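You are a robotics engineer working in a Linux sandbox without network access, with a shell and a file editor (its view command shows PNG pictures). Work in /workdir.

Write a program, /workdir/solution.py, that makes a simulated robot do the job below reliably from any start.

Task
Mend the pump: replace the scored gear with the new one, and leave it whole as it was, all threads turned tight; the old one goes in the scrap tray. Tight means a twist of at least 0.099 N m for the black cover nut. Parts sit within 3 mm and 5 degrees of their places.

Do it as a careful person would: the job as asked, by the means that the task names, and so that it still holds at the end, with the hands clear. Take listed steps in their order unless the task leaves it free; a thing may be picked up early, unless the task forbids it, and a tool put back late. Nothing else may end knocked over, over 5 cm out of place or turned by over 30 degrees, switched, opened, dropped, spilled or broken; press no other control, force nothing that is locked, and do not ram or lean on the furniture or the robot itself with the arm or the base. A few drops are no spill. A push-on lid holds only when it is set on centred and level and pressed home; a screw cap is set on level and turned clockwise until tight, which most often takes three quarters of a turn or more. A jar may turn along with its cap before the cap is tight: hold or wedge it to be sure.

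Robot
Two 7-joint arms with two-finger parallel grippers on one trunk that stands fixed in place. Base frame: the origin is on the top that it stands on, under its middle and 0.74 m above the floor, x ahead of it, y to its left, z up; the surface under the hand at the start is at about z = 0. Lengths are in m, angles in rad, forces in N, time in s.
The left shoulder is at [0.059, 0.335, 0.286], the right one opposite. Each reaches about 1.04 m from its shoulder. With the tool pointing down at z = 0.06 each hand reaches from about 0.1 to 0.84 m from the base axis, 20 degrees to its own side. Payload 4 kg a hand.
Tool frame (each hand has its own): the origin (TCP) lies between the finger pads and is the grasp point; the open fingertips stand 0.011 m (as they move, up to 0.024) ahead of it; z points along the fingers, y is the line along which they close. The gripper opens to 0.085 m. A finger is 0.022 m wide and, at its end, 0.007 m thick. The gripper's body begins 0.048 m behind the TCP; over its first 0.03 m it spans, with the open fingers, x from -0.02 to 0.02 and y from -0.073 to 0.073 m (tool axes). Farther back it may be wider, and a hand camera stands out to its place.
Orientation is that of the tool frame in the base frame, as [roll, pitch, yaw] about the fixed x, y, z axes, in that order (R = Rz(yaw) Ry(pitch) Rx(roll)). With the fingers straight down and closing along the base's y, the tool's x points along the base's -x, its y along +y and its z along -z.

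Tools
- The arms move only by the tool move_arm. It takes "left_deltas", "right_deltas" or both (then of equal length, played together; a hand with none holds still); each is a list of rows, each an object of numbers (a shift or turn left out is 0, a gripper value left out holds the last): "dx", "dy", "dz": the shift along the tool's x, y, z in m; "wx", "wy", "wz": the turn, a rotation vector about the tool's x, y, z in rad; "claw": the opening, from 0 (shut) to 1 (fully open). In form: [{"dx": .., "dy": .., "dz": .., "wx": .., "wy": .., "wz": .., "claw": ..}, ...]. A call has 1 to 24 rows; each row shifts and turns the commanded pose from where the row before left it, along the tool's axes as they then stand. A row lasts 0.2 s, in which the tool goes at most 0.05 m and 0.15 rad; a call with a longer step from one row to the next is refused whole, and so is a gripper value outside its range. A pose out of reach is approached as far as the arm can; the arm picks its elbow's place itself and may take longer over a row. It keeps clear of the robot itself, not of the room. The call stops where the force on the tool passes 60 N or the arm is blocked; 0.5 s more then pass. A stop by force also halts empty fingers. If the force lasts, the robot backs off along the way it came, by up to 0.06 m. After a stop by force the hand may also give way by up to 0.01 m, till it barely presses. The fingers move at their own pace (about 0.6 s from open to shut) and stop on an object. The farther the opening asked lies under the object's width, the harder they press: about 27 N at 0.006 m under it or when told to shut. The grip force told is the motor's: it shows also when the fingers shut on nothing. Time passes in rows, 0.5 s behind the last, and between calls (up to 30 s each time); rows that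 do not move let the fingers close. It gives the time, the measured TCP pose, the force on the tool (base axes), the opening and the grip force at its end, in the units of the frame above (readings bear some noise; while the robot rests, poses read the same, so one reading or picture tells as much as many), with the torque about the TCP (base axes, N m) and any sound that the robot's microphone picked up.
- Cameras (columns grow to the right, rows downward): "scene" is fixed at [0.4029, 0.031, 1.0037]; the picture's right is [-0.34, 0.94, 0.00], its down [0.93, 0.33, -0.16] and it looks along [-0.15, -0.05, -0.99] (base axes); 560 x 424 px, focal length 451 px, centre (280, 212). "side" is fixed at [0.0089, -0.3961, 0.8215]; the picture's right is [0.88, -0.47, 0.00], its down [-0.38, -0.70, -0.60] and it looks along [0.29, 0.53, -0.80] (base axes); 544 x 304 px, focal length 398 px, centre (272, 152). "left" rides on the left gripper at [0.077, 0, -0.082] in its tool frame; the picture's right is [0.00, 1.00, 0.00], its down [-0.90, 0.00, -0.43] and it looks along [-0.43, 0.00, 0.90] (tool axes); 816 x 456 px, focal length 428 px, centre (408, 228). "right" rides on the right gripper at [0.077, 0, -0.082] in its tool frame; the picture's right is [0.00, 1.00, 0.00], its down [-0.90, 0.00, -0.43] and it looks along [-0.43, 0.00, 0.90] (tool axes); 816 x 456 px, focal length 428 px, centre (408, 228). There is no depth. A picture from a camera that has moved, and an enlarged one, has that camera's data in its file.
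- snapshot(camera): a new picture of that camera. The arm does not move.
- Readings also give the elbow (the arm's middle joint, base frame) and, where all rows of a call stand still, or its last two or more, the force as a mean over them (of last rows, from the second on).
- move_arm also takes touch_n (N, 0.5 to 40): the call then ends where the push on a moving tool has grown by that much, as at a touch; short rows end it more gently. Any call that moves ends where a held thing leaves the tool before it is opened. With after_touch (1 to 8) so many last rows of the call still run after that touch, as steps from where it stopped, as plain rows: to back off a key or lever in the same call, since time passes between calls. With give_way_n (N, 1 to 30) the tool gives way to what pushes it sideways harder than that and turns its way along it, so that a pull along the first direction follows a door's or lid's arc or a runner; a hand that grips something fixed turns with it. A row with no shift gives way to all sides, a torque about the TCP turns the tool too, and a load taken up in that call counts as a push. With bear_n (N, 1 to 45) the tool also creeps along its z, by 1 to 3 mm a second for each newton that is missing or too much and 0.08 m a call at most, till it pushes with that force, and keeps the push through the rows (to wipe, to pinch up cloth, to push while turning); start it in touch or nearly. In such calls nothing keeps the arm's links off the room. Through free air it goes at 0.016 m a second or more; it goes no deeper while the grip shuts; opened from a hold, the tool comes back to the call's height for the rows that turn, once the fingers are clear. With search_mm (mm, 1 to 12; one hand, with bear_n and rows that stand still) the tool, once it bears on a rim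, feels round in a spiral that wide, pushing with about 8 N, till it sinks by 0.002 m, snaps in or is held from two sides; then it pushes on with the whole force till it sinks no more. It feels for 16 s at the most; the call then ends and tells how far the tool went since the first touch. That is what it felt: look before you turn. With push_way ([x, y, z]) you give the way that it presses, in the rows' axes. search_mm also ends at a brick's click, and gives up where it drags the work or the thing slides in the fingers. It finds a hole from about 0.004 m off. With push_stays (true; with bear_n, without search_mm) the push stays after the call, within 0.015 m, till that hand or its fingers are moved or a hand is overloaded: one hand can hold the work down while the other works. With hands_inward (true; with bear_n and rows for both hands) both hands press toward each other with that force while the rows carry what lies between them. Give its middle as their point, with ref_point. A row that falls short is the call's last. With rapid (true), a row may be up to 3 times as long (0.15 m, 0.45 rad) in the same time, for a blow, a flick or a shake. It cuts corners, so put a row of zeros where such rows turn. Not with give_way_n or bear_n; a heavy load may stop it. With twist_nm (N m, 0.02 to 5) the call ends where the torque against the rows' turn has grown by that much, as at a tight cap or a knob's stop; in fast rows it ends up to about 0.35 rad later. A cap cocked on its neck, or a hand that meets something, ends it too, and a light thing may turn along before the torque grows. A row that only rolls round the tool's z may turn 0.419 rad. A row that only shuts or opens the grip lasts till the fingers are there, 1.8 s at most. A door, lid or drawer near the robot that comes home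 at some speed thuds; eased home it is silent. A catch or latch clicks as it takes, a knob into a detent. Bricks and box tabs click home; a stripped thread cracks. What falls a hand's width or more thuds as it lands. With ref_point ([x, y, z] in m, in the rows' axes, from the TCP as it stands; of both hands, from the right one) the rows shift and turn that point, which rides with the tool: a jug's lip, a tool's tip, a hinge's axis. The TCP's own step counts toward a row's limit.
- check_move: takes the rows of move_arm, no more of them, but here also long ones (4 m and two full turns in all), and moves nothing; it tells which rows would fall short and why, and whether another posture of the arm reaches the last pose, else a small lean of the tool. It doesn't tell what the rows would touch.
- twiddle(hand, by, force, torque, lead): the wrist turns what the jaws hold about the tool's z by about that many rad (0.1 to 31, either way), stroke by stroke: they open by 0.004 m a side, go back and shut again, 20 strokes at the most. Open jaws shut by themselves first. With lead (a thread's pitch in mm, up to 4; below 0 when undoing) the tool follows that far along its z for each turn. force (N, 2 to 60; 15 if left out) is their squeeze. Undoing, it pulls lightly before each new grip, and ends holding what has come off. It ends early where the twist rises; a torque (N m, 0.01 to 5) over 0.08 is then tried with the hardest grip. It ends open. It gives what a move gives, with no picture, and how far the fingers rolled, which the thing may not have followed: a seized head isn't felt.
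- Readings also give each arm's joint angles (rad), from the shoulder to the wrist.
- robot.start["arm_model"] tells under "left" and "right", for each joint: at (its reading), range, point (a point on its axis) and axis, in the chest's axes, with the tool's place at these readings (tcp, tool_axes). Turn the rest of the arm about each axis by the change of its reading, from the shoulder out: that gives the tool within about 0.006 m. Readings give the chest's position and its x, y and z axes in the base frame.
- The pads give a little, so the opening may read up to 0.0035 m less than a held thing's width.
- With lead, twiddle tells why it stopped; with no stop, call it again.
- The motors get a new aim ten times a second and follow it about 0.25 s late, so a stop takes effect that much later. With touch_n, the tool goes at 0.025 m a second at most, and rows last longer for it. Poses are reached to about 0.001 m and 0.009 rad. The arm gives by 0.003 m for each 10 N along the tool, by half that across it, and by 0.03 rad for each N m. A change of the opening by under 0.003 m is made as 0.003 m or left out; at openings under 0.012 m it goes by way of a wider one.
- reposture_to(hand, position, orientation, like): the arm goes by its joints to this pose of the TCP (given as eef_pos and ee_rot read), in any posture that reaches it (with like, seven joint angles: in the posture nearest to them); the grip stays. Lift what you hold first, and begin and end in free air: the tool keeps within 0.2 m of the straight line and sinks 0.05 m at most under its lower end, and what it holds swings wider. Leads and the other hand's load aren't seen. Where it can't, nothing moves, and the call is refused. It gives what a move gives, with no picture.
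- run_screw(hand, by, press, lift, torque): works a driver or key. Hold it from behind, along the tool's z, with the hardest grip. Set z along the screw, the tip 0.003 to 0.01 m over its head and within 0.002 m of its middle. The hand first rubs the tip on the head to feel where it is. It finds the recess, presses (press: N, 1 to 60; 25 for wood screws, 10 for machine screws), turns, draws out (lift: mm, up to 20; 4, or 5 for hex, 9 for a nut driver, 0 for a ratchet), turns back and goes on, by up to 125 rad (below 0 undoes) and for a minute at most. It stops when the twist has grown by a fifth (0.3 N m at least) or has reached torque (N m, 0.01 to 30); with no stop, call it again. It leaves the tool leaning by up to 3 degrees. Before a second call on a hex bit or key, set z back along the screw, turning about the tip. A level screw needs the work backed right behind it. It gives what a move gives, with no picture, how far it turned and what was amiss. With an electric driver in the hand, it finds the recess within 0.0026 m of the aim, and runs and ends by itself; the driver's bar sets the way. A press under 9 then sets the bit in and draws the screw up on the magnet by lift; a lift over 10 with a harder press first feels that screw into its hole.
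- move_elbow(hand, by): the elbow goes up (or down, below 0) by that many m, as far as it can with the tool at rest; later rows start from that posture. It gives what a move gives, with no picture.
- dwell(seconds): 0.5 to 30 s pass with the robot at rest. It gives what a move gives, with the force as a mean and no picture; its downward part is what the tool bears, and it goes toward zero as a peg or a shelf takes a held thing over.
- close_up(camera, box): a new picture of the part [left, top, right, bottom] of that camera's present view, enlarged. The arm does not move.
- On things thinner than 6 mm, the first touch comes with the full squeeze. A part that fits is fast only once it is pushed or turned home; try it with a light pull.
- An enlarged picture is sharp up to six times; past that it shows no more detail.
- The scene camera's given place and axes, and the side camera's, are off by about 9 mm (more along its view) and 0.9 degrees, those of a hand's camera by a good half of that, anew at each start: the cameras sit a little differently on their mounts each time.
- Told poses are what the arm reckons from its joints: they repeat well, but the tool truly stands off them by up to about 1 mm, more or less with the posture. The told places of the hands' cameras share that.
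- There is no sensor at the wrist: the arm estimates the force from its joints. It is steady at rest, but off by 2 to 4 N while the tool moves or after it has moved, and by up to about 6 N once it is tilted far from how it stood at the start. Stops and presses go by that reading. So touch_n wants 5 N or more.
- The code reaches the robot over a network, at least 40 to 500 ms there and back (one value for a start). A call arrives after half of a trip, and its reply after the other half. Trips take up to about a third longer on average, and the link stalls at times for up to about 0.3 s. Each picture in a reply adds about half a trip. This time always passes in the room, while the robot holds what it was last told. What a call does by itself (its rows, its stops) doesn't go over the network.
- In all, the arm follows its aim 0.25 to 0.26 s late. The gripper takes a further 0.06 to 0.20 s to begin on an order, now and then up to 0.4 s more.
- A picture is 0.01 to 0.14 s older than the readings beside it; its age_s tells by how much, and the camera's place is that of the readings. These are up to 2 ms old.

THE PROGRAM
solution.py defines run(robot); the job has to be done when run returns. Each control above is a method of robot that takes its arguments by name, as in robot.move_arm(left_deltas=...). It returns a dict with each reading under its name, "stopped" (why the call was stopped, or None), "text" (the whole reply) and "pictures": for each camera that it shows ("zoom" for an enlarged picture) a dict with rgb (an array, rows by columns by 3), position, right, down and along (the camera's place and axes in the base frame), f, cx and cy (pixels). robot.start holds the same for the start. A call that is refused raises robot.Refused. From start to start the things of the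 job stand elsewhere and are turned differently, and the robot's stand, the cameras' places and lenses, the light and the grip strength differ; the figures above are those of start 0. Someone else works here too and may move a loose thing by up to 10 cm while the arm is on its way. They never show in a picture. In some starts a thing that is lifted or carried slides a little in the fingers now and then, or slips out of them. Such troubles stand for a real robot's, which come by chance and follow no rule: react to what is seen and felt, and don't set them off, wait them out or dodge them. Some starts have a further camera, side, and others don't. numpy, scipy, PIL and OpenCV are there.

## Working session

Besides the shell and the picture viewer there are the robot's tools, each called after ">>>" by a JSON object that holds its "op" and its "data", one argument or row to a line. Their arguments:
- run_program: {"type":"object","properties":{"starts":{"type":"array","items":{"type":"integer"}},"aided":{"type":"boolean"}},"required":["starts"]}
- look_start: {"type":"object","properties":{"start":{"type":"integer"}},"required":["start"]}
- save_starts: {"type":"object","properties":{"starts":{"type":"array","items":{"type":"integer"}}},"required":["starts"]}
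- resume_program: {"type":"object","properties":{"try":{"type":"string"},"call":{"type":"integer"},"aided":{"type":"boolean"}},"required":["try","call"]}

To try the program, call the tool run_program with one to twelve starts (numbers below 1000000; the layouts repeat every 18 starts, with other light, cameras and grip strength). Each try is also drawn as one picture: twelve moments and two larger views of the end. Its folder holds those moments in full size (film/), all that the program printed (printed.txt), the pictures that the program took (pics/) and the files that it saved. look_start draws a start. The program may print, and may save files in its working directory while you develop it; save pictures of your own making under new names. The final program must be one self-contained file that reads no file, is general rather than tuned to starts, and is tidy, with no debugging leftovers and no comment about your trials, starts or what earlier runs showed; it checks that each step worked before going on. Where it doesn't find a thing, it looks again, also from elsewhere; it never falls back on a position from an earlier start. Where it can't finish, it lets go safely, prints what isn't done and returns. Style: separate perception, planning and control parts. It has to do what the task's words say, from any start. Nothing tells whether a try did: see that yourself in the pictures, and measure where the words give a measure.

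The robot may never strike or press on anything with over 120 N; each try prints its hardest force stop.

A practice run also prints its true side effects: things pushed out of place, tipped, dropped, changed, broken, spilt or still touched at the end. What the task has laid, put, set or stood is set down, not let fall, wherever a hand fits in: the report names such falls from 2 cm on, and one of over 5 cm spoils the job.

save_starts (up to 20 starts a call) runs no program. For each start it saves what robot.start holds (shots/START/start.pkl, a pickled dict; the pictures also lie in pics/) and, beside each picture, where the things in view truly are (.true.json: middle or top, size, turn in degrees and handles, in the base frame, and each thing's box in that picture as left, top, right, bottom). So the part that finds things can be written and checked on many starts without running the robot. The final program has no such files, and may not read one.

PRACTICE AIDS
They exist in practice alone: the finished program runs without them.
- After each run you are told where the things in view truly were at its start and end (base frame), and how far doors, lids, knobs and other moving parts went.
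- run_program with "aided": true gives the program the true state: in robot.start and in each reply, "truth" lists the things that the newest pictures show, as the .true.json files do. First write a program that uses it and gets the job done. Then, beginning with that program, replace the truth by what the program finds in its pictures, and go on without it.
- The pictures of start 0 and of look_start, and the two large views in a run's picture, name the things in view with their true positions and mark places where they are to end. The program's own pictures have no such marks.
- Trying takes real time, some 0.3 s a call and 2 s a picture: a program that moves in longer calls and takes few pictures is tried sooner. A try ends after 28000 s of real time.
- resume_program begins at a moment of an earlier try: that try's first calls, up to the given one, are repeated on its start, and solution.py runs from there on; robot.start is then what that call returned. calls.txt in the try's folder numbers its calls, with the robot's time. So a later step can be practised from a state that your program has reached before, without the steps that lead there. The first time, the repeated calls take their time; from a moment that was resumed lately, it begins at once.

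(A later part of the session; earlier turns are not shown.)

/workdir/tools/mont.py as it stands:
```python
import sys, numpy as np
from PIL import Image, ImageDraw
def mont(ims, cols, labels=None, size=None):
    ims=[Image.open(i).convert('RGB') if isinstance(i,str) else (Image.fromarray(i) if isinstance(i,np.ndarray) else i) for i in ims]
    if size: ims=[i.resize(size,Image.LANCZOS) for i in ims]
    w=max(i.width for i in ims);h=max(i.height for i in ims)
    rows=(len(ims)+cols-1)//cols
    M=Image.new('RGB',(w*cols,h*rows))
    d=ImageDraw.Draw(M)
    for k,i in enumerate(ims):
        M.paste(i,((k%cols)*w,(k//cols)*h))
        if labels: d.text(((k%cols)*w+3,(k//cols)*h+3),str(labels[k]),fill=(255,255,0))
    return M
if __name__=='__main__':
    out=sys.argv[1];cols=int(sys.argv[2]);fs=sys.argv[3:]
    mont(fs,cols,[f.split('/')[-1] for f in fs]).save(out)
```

```bash
cd /workdir && python3 -c "
import pickle,numpy as np
np.set_printoptions(precision=2,suppress=True,linewidth=200)
for s in range(18):
    d=pickle.load(open(f'shots/{s}/start.pkl','rb'))
    print(s,'L',np.array(d['left_joint angles']),np.array(d['left_eef_pos']),'R',np.array(d['right_joint angles']),np.array(d['right_eef_pos']),list(d['pictures']),d['chest position'])
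print(d.keys())
for h in ('left','right'):
    m=d['arm_model'][h]
    for k in m: print(h,k,np.round(m[k],3).tolist())
"
for s in 0 1 2 8 9; do echo == $s; grep -E '^TR|MOVED|LOST|TIPPED' runs/013_start$s/log.txt | cut -c1-100 | awk '{printf "%s ", $0; print ""}' | grep -E 'gripped|lifted|carried|low|MOVED|LOST|TIP' | sed -e 's/rel mm//' | cut -c4-90; done
```

```text
0 L [-0.16  0.26 -0.68  1.62  0.17  1.32  2.6 ] [0.42 0.19 0.31] R [-0.47  0.32 -1.1   1.54  0.28  1.46  2.49] [ 0.41 -0.2   0.34] ['scene', 'right', 'left', 'side'] [-0.0, -0.0, 0.2857]
1 L [-0.03  0.34 -0.66  1.52  0.21  1.36  2.49] [0.44 0.15 0.31] R [ 0.34  0.17 -0.37  1.41  0.06  1.57  2.44] [ 0.36 -0.1   0.39] ['scene', 'right', 'left', 'side'] [-0.0, -0.0001, 0.286]
2 L [-0.26  0.38 -1.    1.45  0.32  1.49  2.4 ] [0.43 0.16 0.35] R [-0.31  0.49 -0.87  1.48  0.38  1.35  2.56] [ 0.5  -0.22  0.28] ['scene', 'right', 'left', 'side'] [0.0001, -0.0001, 0.2857]
3 L [ 0.38  0.39 -0.31  1.18  0.12  1.59  2.48] [0.45 0.08 0.37] R [-0.89  0.48 -1.46  1.44  0.48  1.63  2.61] [ 0.44 -0.32  0.37] ['scene', 'right', 'left', 'side'] [0.0, 0.0001, 0.2856]
4 L [ 0.61  0.19 -0.08  1.39  0.02  1.56  2.45] [0.37 0.08 0.39] R [ 2.04 -0.62  1.4   1.66  0.61  1.6   2.48] [ 0.42 -0.34  0.33] ['scene', 'right', 'left', 'side'] [-0.0001, -0.0001, 0.2859]
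5 L [ 0.84  0.48 -0.14  1.01  0.07  1.65  2.18] [ 0.37 -0.07  0.37] R [ 0.41  0.24  1.03  1.69 -0.21  1.33 -2.48] [ 0.41 -0.48  0.31] ['scene', 'right', 'left', 'side'] [0.0, 0.0002, 0.2858]
6 L [ 0.41  0.18 -0.3   1.45  0.05  1.52  2.43] [0.36 0.1  0.38] R [ 1.99 -0.62  1.38  1.68  0.61  1.59  2.5 ] [ 0.41 -0.35  0.33] ['scene', 'right', 'left', 'side'] [-0.0001, -0.0001, 0.2859]
7 L [ 0.73  0.85  0.09  0.61 -0.07  1.69  2.46] [ 0.54 -0.08  0.29] R [-0.08  0.26  0.56  1.6  -0.14  1.32 -2.48] [ 0.41 -0.53  0.31] ['scene', 'right', 'left', 'side'] [-0.0001, -0.0001, 0.2856]
8 L [-0.33  0.36 -1.05  1.46  0.31  1.5   2.43] [0.43 0.17 0.35] R [-0.2   0.23 -0.72  1.51  0.15  1.45  2.62] [ 0.42 -0.19  0.35] ['scene', 'right', 'left', 'side'] [-0.0, 0.0002, 0.2859]
9 L [-0.17  0.22 -0.67  1.52  0.13  1.44  2.64] [0.42 0.2  0.35] R [-0.32  0.29 -0.96  1.43  0.24  1.54  2.52] [ 0.42 -0.19  0.37] ['scene', 'right', 'left', 'side'] [-0.0001, 0.0001, 0.2857]
10 L [ 0.23  0.61 -0.48  1.1   0.27  1.49  2.48] [0.54 0.08 0.3 ] R [ 1.99 -0.55  1.36  1.51  0.55  1.73  2.58] [ 0.42 -0.35  0.39] ['scene', 'right', 'left', 'side'] [-0.0, -0.0001, 0.2857]
11 L [ 0.67  0.55 -0.08  0.85  0.04  1.75  2.41] [ 0.46 -0.01  0.39] R [ 0.07  0.15  0.58  1.57 -0.09  1.44 -2.62] [ 0.4  -0.48  0.35] ['scene', 'right', 'left', 'side'] [-0.0002, 0.0001, 0.2857]
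12 L [-0.49  0.39 -0.94  1.45  0.31  1.46  2.69] [0.47 0.27 0.34] R [-0.43  0.52 -1.1   1.4   0.46  1.49  2.5 ] [ 0.49 -0.23  0.32] ['scene', 'right', 'left', 'side'] [-0.0001, 0.0, 0.2858]
13 L [ 0.5   0.21 -0.23  1.44  0.05  1.5   2.41] [0.37 0.08 0.37] R [-0.64  0.58 -1.36  1.47  0.57  1.54  2.44] [ 0.47 -0.27  0.32] ['scene', 'right', 'left', 'side'] [0.0001, -0.0001, 0.2858]
14 L [-0.21  0.41 -0.93  1.6   0.34  1.3   2.37] [0.43 0.16 0.28] R [-0.08  0.32 -0.69  1.55  0.21  1.35  2.51] [ 0.43 -0.16  0.31] ['scene', 'right', 'left', 'side'] [-0.0, -0.0, 0.2857]
15 L [ 0.5   0.72 -0.23  0.9   0.15  1.54  2.46] [ 0.54 -0.    0.28] R [-0.29  0.07  0.33  1.58 -0.02  1.5  -2.52] [ 0.35 -0.52  0.37] ['scene', 'right', 'left', 'side'] [0.0002, 0.0, 0.2859]
16 L [ 0.7   0.85 -0.01  0.62  0.01  1.67  2.44] [ 0.54 -0.08  0.29] R [ 0.07  0.28  0.74  1.5  -0.19  1.44 -2.46] [ 0.43 -0.52  0.34] ['scene', 'right', 'left', 'side'] [-0.0001, -0.0, 0.286]
17 L [-0.67  0.36 -1.39  1.48  0.36  1.59  2.44] [0.4  0.22 0.38] R [-0.47  0.55 -1.13  1.48  0.5   1.42  2.47] [ 0.49 -0.24  0.29] ['scene', 'right', 'left', 'side'] [-0.0001, 0.0, 0.2856]
dict_keys(['stopped', 'text', 'time', 'left_eef_pos', 'left_ee_rot', 'left_wrist_force', 'left_wrist_torque', 'left_width', 'left_finger_force', 'left_joint angles', 'left_elbow', 'right_eef_pos', 'right_ee_rot', 'right_wrist_force', 'right_wrist_torque', 'right_width', 'right_finger_force', 'right_joint angles', 'right_elbow', 'chest position', 'chest axes', 'pictures', 'arm_model'])
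left at [-0.671, 0.365, -1.39, 1.479, 0.359, 1.593, 2.443]
left range [[-3.054, 3.054], [-2.199, 2.199], [-3.054, 3.054], [0.035, 2.531], [-3.054, 3.054], [-2.042, 2.042], [-3.054, 3.054]]
left point [[0.06, 0.33, -0.128], [0.057, 0.334, 0.0], [0.112, 0.386, 0.197], [0.166, 0.428, 0.395], [0.322, 0.29, 0.402], [0.403, 0.222, 0.404], [0.403, 0.221, 0.237]]
left axis [[0.0, 0.0, -1.0], [-0.622, 0.783, 0.0], [0.28, 0.222, 0.934], [0.608, 0.712, -0.351], [0.766, -0.642, 0.022], [0.643, 0.766, 0.0], [-0.0, 0.0, -1.0]]
== 0
gripped 73.3  [  0.   2. -29.] [0.219, 0.215, 0.037] yaw 87.0 tilt 0 w 0.0128 26.6 | [[
lifted 75.7  [ -1.   1. -29.] [0.218, 0.215, 0.161] yaw 87.0 tilt 0 w 0.0128 27.0 | [[0
carried 78.8  [ -0.   1. -28.] [0.343, 0.243, 0.161] yaw 87.0 tilt 0 w 0.0128 26.8 | [[
low 80.9  [ -1.   1. -29.] [0.342, 0.243, 0.054] yaw 87.0 tilt 0 w 0.0128 26.0 | [[0.33
gripped 94.4  [  0.  -0. -28.] [0.342, 0.243, 0.037] yaw 88.0 tilt 0 w 0.0128 26.3 | [[
lifted 96.7  [  0.   0. -28.] [0.342, 0.243, 0.161] yaw 88.0 tilt 0 w 0.0128 26.8 | [[0
carried 100.3  [ -1.   1. -28.] [0.433, 0.052, 0.161] yaw 88.0 tilt 0 w 0.0128 27.2 | [
low 103.5  [ -1.   0. -28.] [0.433, 0.052, 0.043] yaw 88.0 tilt 0 w 0.0128 26.8 | [[0.3
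gripped 117.7  [ -1.   1. -29.] [0.433, 0.052, 0.023] yaw 88.0 tilt 0 w 0.0128 26.6 | [
lifted 120.1  [  0.   0. -29.] [0.434, 0.052, 0.161] yaw 88.0 tilt 0 w 0.0128 26.9 | [[
carried 122.4  [ -0.   0. -29.] [0.353, 0.222, 0.161] yaw 88.0 tilt 0 w 0.0128 26.6 | [
low 124.5  [ -1.   0. -30.] [0.353, 0.222, 0.054] yaw 88.0 tilt 0 w 0.0128 26.9 | [[0.3
gripped 137.4  [  0.   0. -28.] [0.353, 0.222, 0.037] yaw 88.0 tilt 0 w 0.0128 26.6 | [
lifted 139.8  [ -0.   1. -29.] [0.352, 0.222, 0.161] yaw 88.0 tilt 0 w 0.0128 26.7 | [[
carried 141.9  [  0.   1. -28.] [0.434, 0.082, 0.161] yaw 88.0 tilt 0 w 0.0128 27.2 | [
low 144.1  [ -0.  -0. -29.] [0.434, 0.082, 0.041] yaw 88.0 tilt 0 w 0.0128 26.7 | [[0.3
== 1
gripped 76.6  [ -0.   0. -28.] [0.194, 0.256, 0.037] yaw 80.0 tilt 1 w 0.0128 19.7 | [[
lifted 79.0  [ -0.   0. -28.] [0.194, 0.256, 0.162] yaw 80.0 tilt 1 w 0.0128 19.2 | [[0
carried 82.1  [  0.   0. -27.] [0.343, 0.242, 0.161] yaw 80.0 tilt 0 w 0.0128 20.0 | [[
low 84.3  [  0.  -0. -29.] [0.343, 0.242, 0.054] yaw 82.0 tilt 0 w 0.0128 18.9 | [[0.34
gripped 99.1  [ -0.   1. -29.] [0.343, 0.243, 0.037] yaw 82.0 tilt 0 w 0.0128 19.9 | [[
lifted 101.5  [ -1.   0. -29.] [0.342, 0.243, 0.161] yaw 82.0 tilt 0 w 0.0128 19.5 | [[
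carried 105.2  [ -0.   0. -29.] [0.432, 0.052, 0.161] yaw 82.0 tilt 0 w 0.0128 19.7 | [
low 107.3  [  0.   1. -28.] [0.433, 0.052, 0.041] yaw 82.0 tilt 0 w 0.0128 20.0 | [[0.3
gripped 122.1  [  0.   0. -29.] [0.433, 0.052, 0.023] yaw 83.0 tilt 0 w 0.0128 20.1 | [
lifted 124.6  [  0.  -0. -30.] [0.433, 0.052, 0.161] yaw 83.0 tilt 0 w 0.0128 20.0 | [[
carried 127.0  [ -0.   0. -29.] [0.354, 0.222, 0.161] yaw 83.0 tilt 0 w 0.0128 19.4 | [
low 129.2  [ -0.  -0. -29.] [0.354, 0.222, 0.055] yaw 83.0 tilt 0 w 0.0128 19.7 | [[0.3
gripped 143.3  [ -1.   1. -28.] [0.353, 0.222, 0.037] yaw 83.0 tilt 0 w 0.0128 19.1 | [
lifted 145.9  [ -1.   1. -28.] [0.353, 0.222, 0.161] yaw 83.0 tilt 0 w 0.0128 20.4 | [[
carried 148.1  [  0.  -0. -28.] [0.433, 0.081, 0.161] yaw 85.0 tilt 0 w 0.0128 20.0 | [
low 150.2  [ -0.   1. -28.] [0.433, 0.082, 0.041] yaw 85.0 tilt 0 w 0.0128 19.7 | [[0.3
== 2
gripped 65.3  [  0.  -1. -29.] [0.266, 0.264, 0.037] yaw -171.0 tilt 0 w 0.0128 24.6 | 
lifted 67.4  [  1.  -0. -29.] [0.266, 0.264, 0.161] yaw -171.0 tilt 0 w 0.0128 24.5 | [
carried 69.4  [  1.   0. -28.] [0.344, 0.242, 0.161] yaw -171.0 tilt 0 w 0.0128 24.7 | 
low 71.3  [ -0.  -1. -29.] [0.343, 0.241, 0.054] yaw -171.0 tilt 0 w 0.0128 24.7 | [[0.
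gripped 84.0  [  0.   1. -30.] [0.344, 0.242, 0.037] yaw -171.0 tilt 0 w 0.0128 24.8 | 
lifted 86.1  [  0.   1. -30.] [0.344, 0.242, 0.161] yaw -171.0 tilt 0 w 0.0128 24.6 | [
carried 89.2  [  0.   0. -29.] [0.434, 0.051, 0.161] yaw -171.0 tilt 0 w 0.0128 25.0 | 
low 91.1  [  1.   0. -29.] [0.434, 0.051, 0.04] yaw -171.0 tilt 0 w 0.0128 25.0 | [[0.3
gripped 102.6  [  0.  -0. -29.] [0.434, 0.052, 0.023] yaw -171.0 tilt 0 w 0.0128 25.5 |
lifted 104.7  [ -0.  -1. -30.] [0.434, 0.051, 0.161] yaw -171.0 tilt 0 w 0.0128 24.7 | 
carried 106.8  [  0.  -1. -30.] [0.354, 0.222, 0.16] yaw -175.0 tilt 0 w 0.0128 25.4 | 
low 108.7  [ -0.  -1. -30.] [0.354, 0.222, 0.055] yaw -175.0 tilt 0 w 0.0128 24.5 | [[0
gripped 120.3  [  0.  -0. -29.] [0.354, 0.222, 0.037] yaw -176.0 tilt 0 w 0.0128 24.8 |
lifted 122.4  [ -0.  -0. -29.] [0.354, 0.222, 0.162] yaw -176.0 tilt 0 w 0.0128 24.5 | 
carried 124.3  [  0.  -1. -29.] [0.434, 0.081, 0.161] yaw -176.0 tilt 0 w 0.0128 24.9 |
low 126.4  [  0.   0. -28.] [0.434, 0.082, 0.041] yaw -176.0 tilt 0 w 0.0128 25.0 | [[0
== 8
gripped 82.6  [  0.  -0. -29.] [0.238, 0.276, 0.037] yaw -78.0 tilt 0 w 0.0128 26.9 | [
lifted 85.3  [ -0.   0. -29.] [0.238, 0.276, 0.161] yaw -78.0 tilt 0 w 0.0128 27.0 | [[
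carried 88.7  [  0.  -1. -28.] [0.344, 0.241, 0.161] yaw -78.0 tilt 0 w 0.0128 26.6 | [
low 91.1  [  0.  -0. -29.] [0.344, 0.242, 0.054] yaw -78.0 tilt 0 w 0.0128 26.4 | [[0.3
gripped 107.2  [  0.   0. -29.] [0.344, 0.242, 0.037] yaw -78.0 tilt 0 w 0.0128 26.5 | 
lifted 109.9  [ -1.   0. -29.] [0.344, 0.242, 0.161] yaw -78.0 tilt 0 w 0.0128 26.8 | [
carried 114.0  [  1.  -0. -30.] [0.435, 0.052, 0.161] yaw -78.0 tilt 0 w 0.0128 26.9 | 
low 116.7  [  0.  -0. -29.] [0.434, 0.052, 0.041] yaw -78.0 tilt 0 w 0.0128 27.0 | [[0.
gripped 132.7  [  0.  -1. -29.] [0.436, 0.052, 0.023] yaw -77.0 tilt 0 w 0.0128 27.0 | 
lifted 135.4  [  1.   0. -29.] [0.436, 0.052, 0.161] yaw -77.0 tilt 0 w 0.0128 26.8 | [
carried 138.0  [ -0.  -1. -28.] [0.354, 0.222, 0.161] yaw -77.0 tilt 0 w 0.0128 26.9 | 
low 140.4  [ -0.  -1. -29.] [0.354, 0.222, 0.055] yaw -77.0 tilt 0 w 0.0128 26.5 | [[0.
gripped 156.4  [ -0.  -0. -29.] [0.354, 0.222, 0.037] yaw -77.0 tilt 0 w 0.0128 26.3 | 
lifted 159.0  [  0.  -1. -29.] [0.354, 0.222, 0.161] yaw -77.0 tilt 0 w 0.0128 26.9 | [
carried 161.6  [  1.  -1. -29.] [0.434, 0.082, 0.161] yaw -77.0 tilt 0 w 0.0128 26.6 | 
low 164.3  [  0.  -1. -29.] [0.434, 0.082, 0.041] yaw -77.0 tilt 0 w 0.0128 26.9 | [[0.
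== 9
gripped 63.7  [  1.   1. -28.] [0.201, 0.216, 0.037] yaw -170.0 tilt 0 w 0.0128 28.6 | 
lifted 65.7  [  1.   1. -28.] [0.202, 0.217, 0.161] yaw -170.0 tilt 0 w 0.0128 28.5 | [
carried 67.9  [  1.   1. -28.] [0.345, 0.242, 0.161] yaw -170.0 tilt 0 w 0.0128 28.5 | 
low 69.8  [  1.   0. -28.] [0.345, 0.242, 0.055] yaw -170.0 tilt 0 w 0.0128 29.1 | [[0.
gripped 81.4  [  0.   1. -29.] [0.344, 0.242, 0.037] yaw -170.0 tilt 0 w 0.0128 28.9 | 
lifted 83.4  [  0.   1. -29.] [0.344, 0.242, 0.161] yaw -170.0 tilt 0 w 0.0128 28.2 | [
carried 86.1  [  0.   1. -28.] [0.434, 0.052, 0.162] yaw -170.0 tilt 0 w 0.0128 28.9 | 
low 88.1  [  1.   0. -29.] [0.434, 0.051, 0.041] yaw -170.0 tilt 0 w 0.0128 28.9 | [[0.
gripped 99.3  [  0.   1. -29.] [0.433, 0.052, 0.023] yaw -170.0 tilt 0 w 0.0128 28.9 | 
lifted 101.3  [  1.   0. -29.] [0.433, 0.052, 0.161] yaw -170.0 tilt 0 w 0.0128 28.3 | 
carried 103.3  [  1.  -0. -29.] [0.354, 0.222, 0.161] yaw -170.0 tilt 0 w 0.0128 28.3 |
low 105.2  [  1.   0. -29.] [0.354, 0.222, 0.055] yaw -170.0 tilt 0 w 0.0128 28.9 | [[0
gripped 116.2  [  0.   0. -29.] [0.354, 0.222, 0.037] yaw -170.0 tilt 0 w 0.0128 28.3 |
lifted 118.2  [  1.   1. -29.] [0.355, 0.223, 0.161] yaw -170.0 tilt 0 w 0.0128 29.0 | 
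carried 120.1  [  1.   1. -29.] [0.434, 0.083, 0.161] yaw -169.0 tilt 0 w 0.0128 28.7 |
low 122.1  [  1.   0. -29.] [0.434, 0.082, 0.041] yaw -170.0 tilt 0 w 0.0128 29.1 | [[0Traceback (most recent call last):
  File "<string>", line 10, in <module>
    for k in m: print(h,k,np.round(m[k],3).tolist())
                          ~~~~~~~~^^^^^^^^
    return _wrapfunc(a, 'round', decimals=decimals, out=out)
    return _wrapit(obj, method, *args, **kwds)
    result = getattr(arr, method)(*args, **kwds)
numpy._core._exceptions._UFuncOutputCastingError: Cannot cast ufunc 'multiply' output from dtype('float64') to dtype('bool') with casting rule 'same_kind'
```

```bash
cd /workdir
grep -h '^TR' runs/013_start*/log.txt | awk -F'|' '{print $2}' | cut -c1-36 | uniq -c | head -30
python3 tools/mont.py view/a.png 2 runs/013_start0/lsurvey.png runs/013_start5/lsurvey.png runs/013_start0/lwhole0.png runs/013_start0/lwhole0z.png runs/013_start1/lnut.png runs/013_start1/lnutz.png
```

```text
     33  [[0.339, -0.168], [0.296, 0.245]] [
     33  [[0.343, -0.149], [0.296, 0.245]] [
     25  [[0.315, -0.231], [0.289, 0.172]] [
     25  [[0.279, -0.312], [0.226, 0.104]] [
     25  [[0.248, -0.276], [0.226, 0.104]] [
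      7  [[0.351, -0.16], [0.296, 0.245]] []
      1  [[0.351, -0.16], [0.296, 0.245]] ["
      7  [[0.351, -0.16], [0.296, 0.245]] []
      1  [[0.351, -0.16], [0.296, 0.245]] ["
      7  [[0.351, -0.16], [0.296, 0.245]] []
      1  [[0.351, -0.16], [0.296, 0.245]] ["
      7  [[0.351, -0.16], [0.296, 0.245]] []
      1  [[0.351, -0.16], [0.296, 0.245]] ["
      1  [[0.351, -0.16], [0.296, 0.245]] []
     25  [[0.296, -0.247], [0.296, 0.175]] [
     25  [[0.265, -0.312], [0.226, 0.104]] [
     25  [[0.277, -0.211], [0.296, 0.175]] [
     25  [[0.245, -0.275], [0.226, 0.104]] [
     33  [[0.305, -0.183], [0.296, 0.245]] [
      7  [[0.31, -0.158], [0.29, 0.243]] []
      1  [[0.31, -0.158], [0.29, 0.243]] ["s
      7  [[0.31, -0.158], [0.29, 0.243]] []
      1  [[0.31, -0.158], [0.29, 0.243]] ["s
      7  [[0.31, -0.158], [0.29, 0.243]] []
      1  [[0.31, -0.158], [0.29, 0.243]] ["s
      7  [[0.31, -0.158], [0.29, 0.243]] []
      1  [[0.31, -0.158], [0.29, 0.243]] ["s
      1  [[0.31, -0.158], [0.29, 0.243]] []
```

View /workdir/view/a.png

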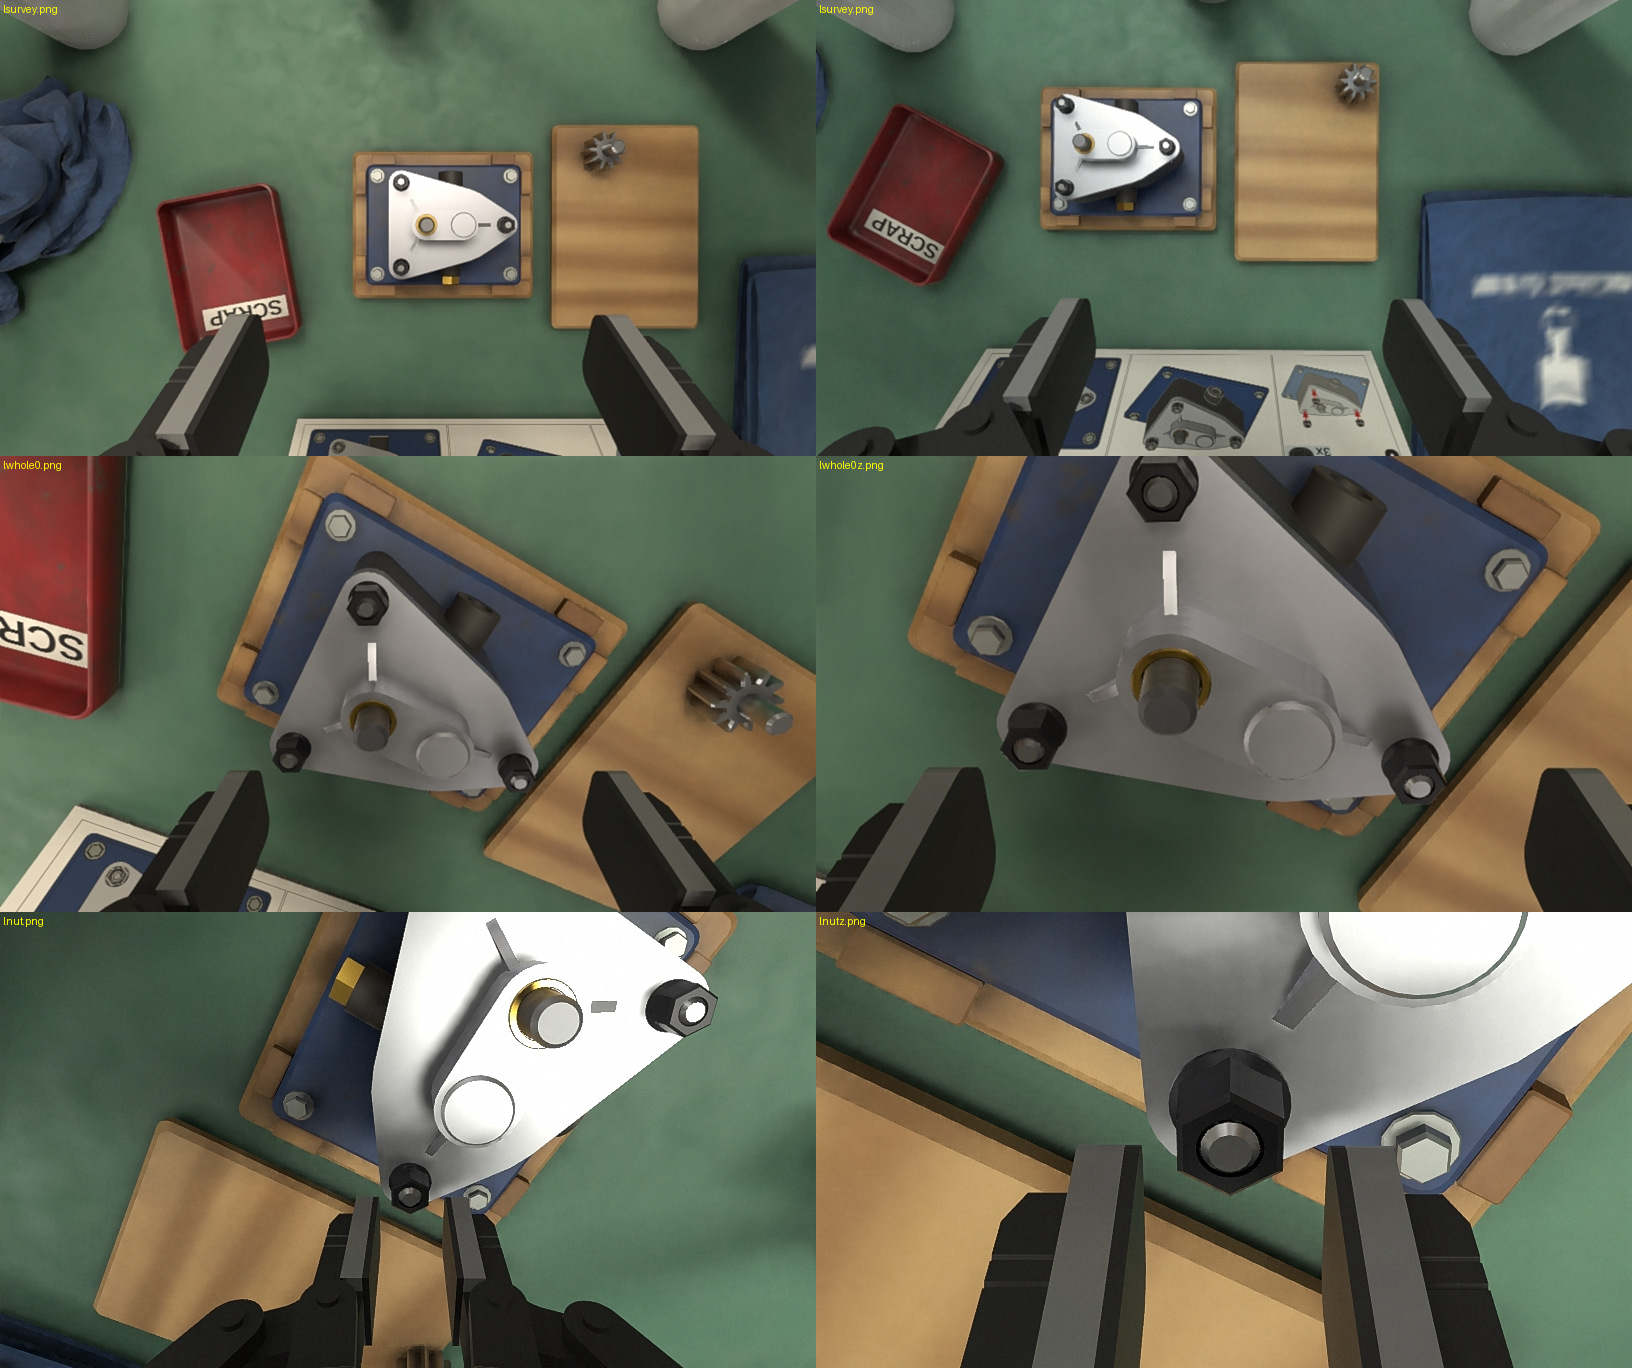

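```bash
cd /workdir && ls runs/006_start3/*.pkl runs/005_start3/*.pkl runs/00[789]_start3/*.pkl | sed 's/runs.//;s/_start3//;s/.pkl//' | tr '\n' ' '; python3 tools/mont.py view/a.png 2 runs/006_start3/open0z.png runs/006_start3/empty1z.png runs/013_start0/gear0z.png runs/013_start1/gearheld0z.png runs/005_start3/held0z.png runs/005_start3/parked0z.png runs/006_start3/cov_held.png runs/006_start3/covpark0z.png
```

```text
005/held0 005/held0z 005/held1 005/held1z 005/held2 005/held2z 005/nonuts0 005/nonuts0z 005/nonuts1 005/nonuts1z 005/parked0 005/parked0z 005/parked1 005/parked1z 005/parked2 005/parked2z 005/whole0 005/whole0z 005/whole1 005/whole1z 005/whole2 005/whole2z 005/whole3 005/whole3z 005/whole_t 005/whole_tz 006/cov_held 006/cov_heldz 006/cov_open 006/cov_openz 006/cov_shut 006/cov_shutz 006/covpark0 006/covpark0z 006/covpark1 006/covpark1z 006/empty0 006/empty0z 006/empty1 006/empty1z 006/empty2 006/empty2z 006/empty3 006/empty3z 006/empty4 006/empty4z 006/emptyc0 006/emptyc0z 006/emptyc1 006/emptyc1z 006/new0 006/new0z 006/new1 006/new1z 006/old0 006/old0z 006/old1 006/old1z 006/old_held 006/old_heldz 006/old_shut 006/old_shutz 006/open0 006/open0z 006/open1 006/open1z 006/open2 006/open2z 006/open3 006/open3z 006/open4 006/open4z 006/openc0 006/openc0z 006/openc1 006/openc1z 007/jam 007/jamz 007/new_held 007/new_heldz 007/newin 007/newinz 008/cov_over 008/cov_overz 008/new_held 008/new_heldz 008/new_over 008/new_overz 008/newin 008/newinz 009/cov_over 009/cov_overz 009/newin 009/newinz 009/nutheld 009/nutheldz 009/nuton 009/nutonz 009/nutover 009/nutoverz 009/nutpark 009/nutparkz 009/nuttight 009/nuttightz 
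```

View /workdir/view/a.png

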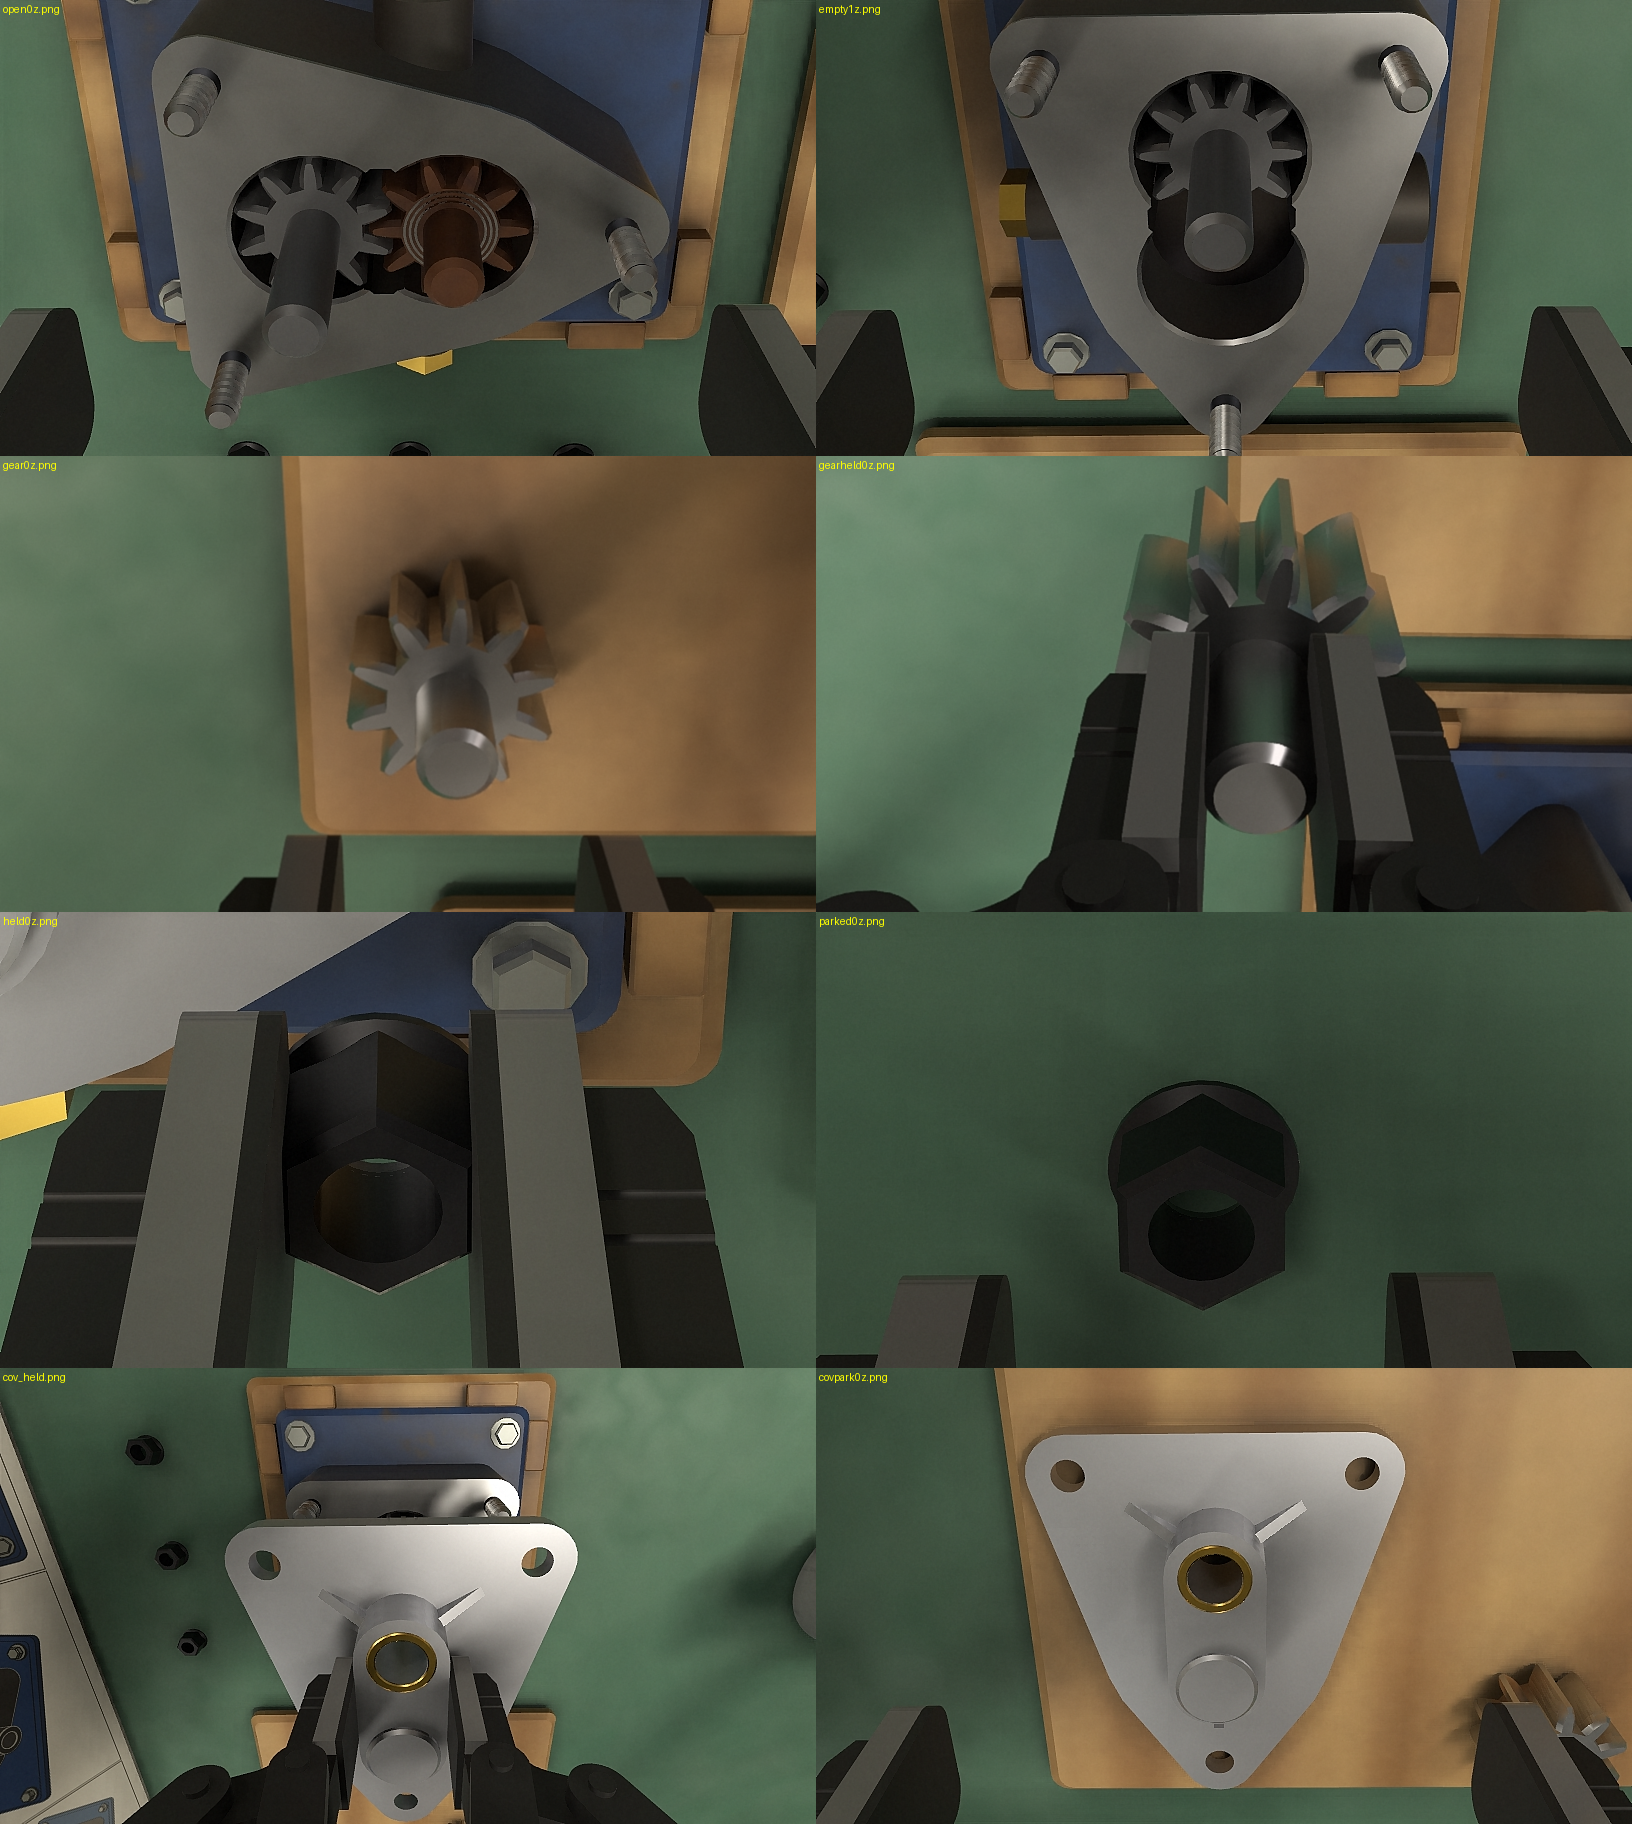

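```bash
cd /workdir && python3 -c "
import pickle,numpy as np
np.set_printoptions(precision=4,suppress=True,linewidth=200)
for n in ('lwhole0','lwhole0z','lnutz','lf40z','lf85a','lf85b'):
    d=pickle.load(open(f'runs/013_start0/{n}.pkl','rb'))
    R=d['R'];print(n,{k:(v if k!='rgb' else (v.shape,v.dtype)) for k,v in d.items() if k in('rgb','f','cx','cy','w','age_s')},R.T@(np.array(d['position'])-d['p']),R.T@d['right'],R.T@d['down'],R.T@d['along'])
print(d.keys(), type(d['position']), d['position'], d['right'])
for s in range(18):
    d=pickle.load(open(f'shots/{s}/start.pkl','rb'))
    print(s,[(k,v['rgb'].shape[:2],round(v['f'])) for k,v in d['pictures'].items()])
"
python3 tools/mont.py view/a.png 2 runs/013_start0/lf40z.png runs/013_start0/lf85a.png  runs/013_start7/lf40z.png runs/013_start7/lf85b.png runs/013_start9/rf40z.png runs/013_start10/lf40.png
```

```text
lwhole0 {'f': 428.5, 'cx': 408.0, 'cy': 228.0, 'age_s': 0.016, 'rgb': ((456, 816, 3), dtype('uint8')), 'w': 0.0853} [ 0.0761  0.0007 -0.0834] [-0.0001  1.      0.0016] [-0.9024  0.0005 -0.431 ] [-0.431  -0.0015  0.9023]
lwhole0z {'f': 723.7, 'cx': 413.9, 'cy': 165.5, 'age_s': 0.028, 'rgb': ((456, 816, 3), dtype('uint8')), 'w': 0.0853} [ 0.0759  0.0007 -0.0837] [0.     1.     0.0024] [-0.9025  0.001  -0.4308] [-0.4308 -0.0022  0.9024]
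lnutz {'f': 1221.3, 'cx': 402.3, 'cy': 76.9, 'age_s': 0.014, 'rgb': ((456, 816, 3), dtype('uint8')), 'w': 0.02} [ 0.0762 -0.0015 -0.083 ] [ 0.0036  1.0001 -0.0011] [-0.9031  0.0028 -0.4294] [-0.4295  0.0025  0.9032]
lf40z {'f': 857.0, 'cx': 408.0, 'cy': 0.0, 'age_s': 0.027, 'rgb': ((456, 816, 3), dtype('uint8')), 'w': 0.0403} [ 0.0761  0.0009 -0.0832] [-0.0004  1.      0.0015] [-0.9025  0.0003 -0.4307] [-0.4307 -0.0015  0.9024]
lf85a {'f': 976.7, 'cx': 793.2, 'cy': -63.7, 'age_s': 0.03, 'rgb': ((456, 816, 3), dtype('uint8')), 'w': 0.0853} [ 0.0773 -0.0007 -0.0831] [-0.0005  1.     -0.0008] [-0.9027 -0.0008 -0.4303] [-0.4303  0.0005  0.9027]
lf85b {'f': 976.7, 'cx': 22.8, 'cy': -63.7, 'age_s': 0.014, 'rgb': ((456, 816, 3), dtype('uint8')), 'w': 0.0853} [ 0.0773 -0.0007 -0.0831] [-0.0005  1.     -0.0008] [-0.9027 -0.0008 -0.4303] [-0.4303  0.0005  0.9027]
dict_keys(['position', 'right', 'down', 'along', 'f', 'cx', 'cy', 'age_s', 'rgb', 'p', 'R', 'w', 'q', 'hand']) <class 'numpy.ndarray'> [0.3843 0.0873 0.2429] [ 0.3481 -0.9375  0.0002]
0 [('scene', (424, 560), 451), ('right', (456, 816), 428), ('left', (456, 816), 428), ('side', (304, 544), 398)]
1 [('scene', (424, 560), 564), ('right', (456, 816), 428), ('left', (456, 816), 428), ('side', (304, 544), 352)]
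2 [('scene', (424, 560), 512), ('right', (456, 816), 428), ('left', (456, 816), 428), ('side', (304, 544), 418)]
3 [('scene', (424, 560), 462), ('right', (456, 816), 428), ('left', (456, 816), 428), ('side', (304, 544), 385)]
4 [('scene', (424, 560), 477), ('right', (456, 816), 428), ('left', (456, 816), 428), ('side', (304, 544), 349)]
5 [('scene', (424, 560), 511), ('right', (456, 816), 428), ('left', (456, 816), 428), ('side', (304, 544), 334)]
6 [('scene', (424, 560), 470), ('right', (456, 816), 428), ('left', (456, 816), 428), ('side', (304, 544), 370)]
7 [('scene', (424, 560), 507), ('right', (456, 816), 428), ('left', (456, 816), 428), ('side', (304, 544), 325)]
8 [('scene', (424, 560), 520), ('right', (456, 816), 428), ('left', (456, 816), 428), ('side', (304, 544), 351)]
9 [('scene', (424, 560), 520), ('right', (456, 816), 428), ('left', (456, 816), 428), ('side', (304, 544), 418)]
10 [('scene', (424, 560), 441), ('right', (456, 816), 428), ('left', (456, 816), 428), ('side', (304, 544), 418)]
11 [('scene', (424, 560), 571), ('right', (456, 816), 428), ('left', (456, 816), 428), ('side', (304, 544), 272)]
12 [('scene', (424, 560), 462), ('right', (456, 816), 428), ('left', (456, 816), 428), ('side', (304, 544), 413)]
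13 [('scene', (424, 560), 543), ('right', (456, 816), 428), ('left', (456, 816), 428), ('side', (304, 544), 358)]
14 [('scene', (424, 560), 541), ('right', (456, 816), 428), ('left', (456, 816), 428), ('side', (304, 544), 418)]
15 [('scene', (424, 560), 582), ('right', (456, 816), 428), ('left', (456, 816), 428), ('side', (304, 544), 332)]
16 [('scene', (424, 560), 475), ('right', (456, 816), 428), ('left', (456, 816), 428), ('side', (304, 544), 418)]
17 [('scene', (424, 560), 480), ('right', (456, 816), 428), ('left', (456, 816), 428), ('side', (304, 544), 331)]
```

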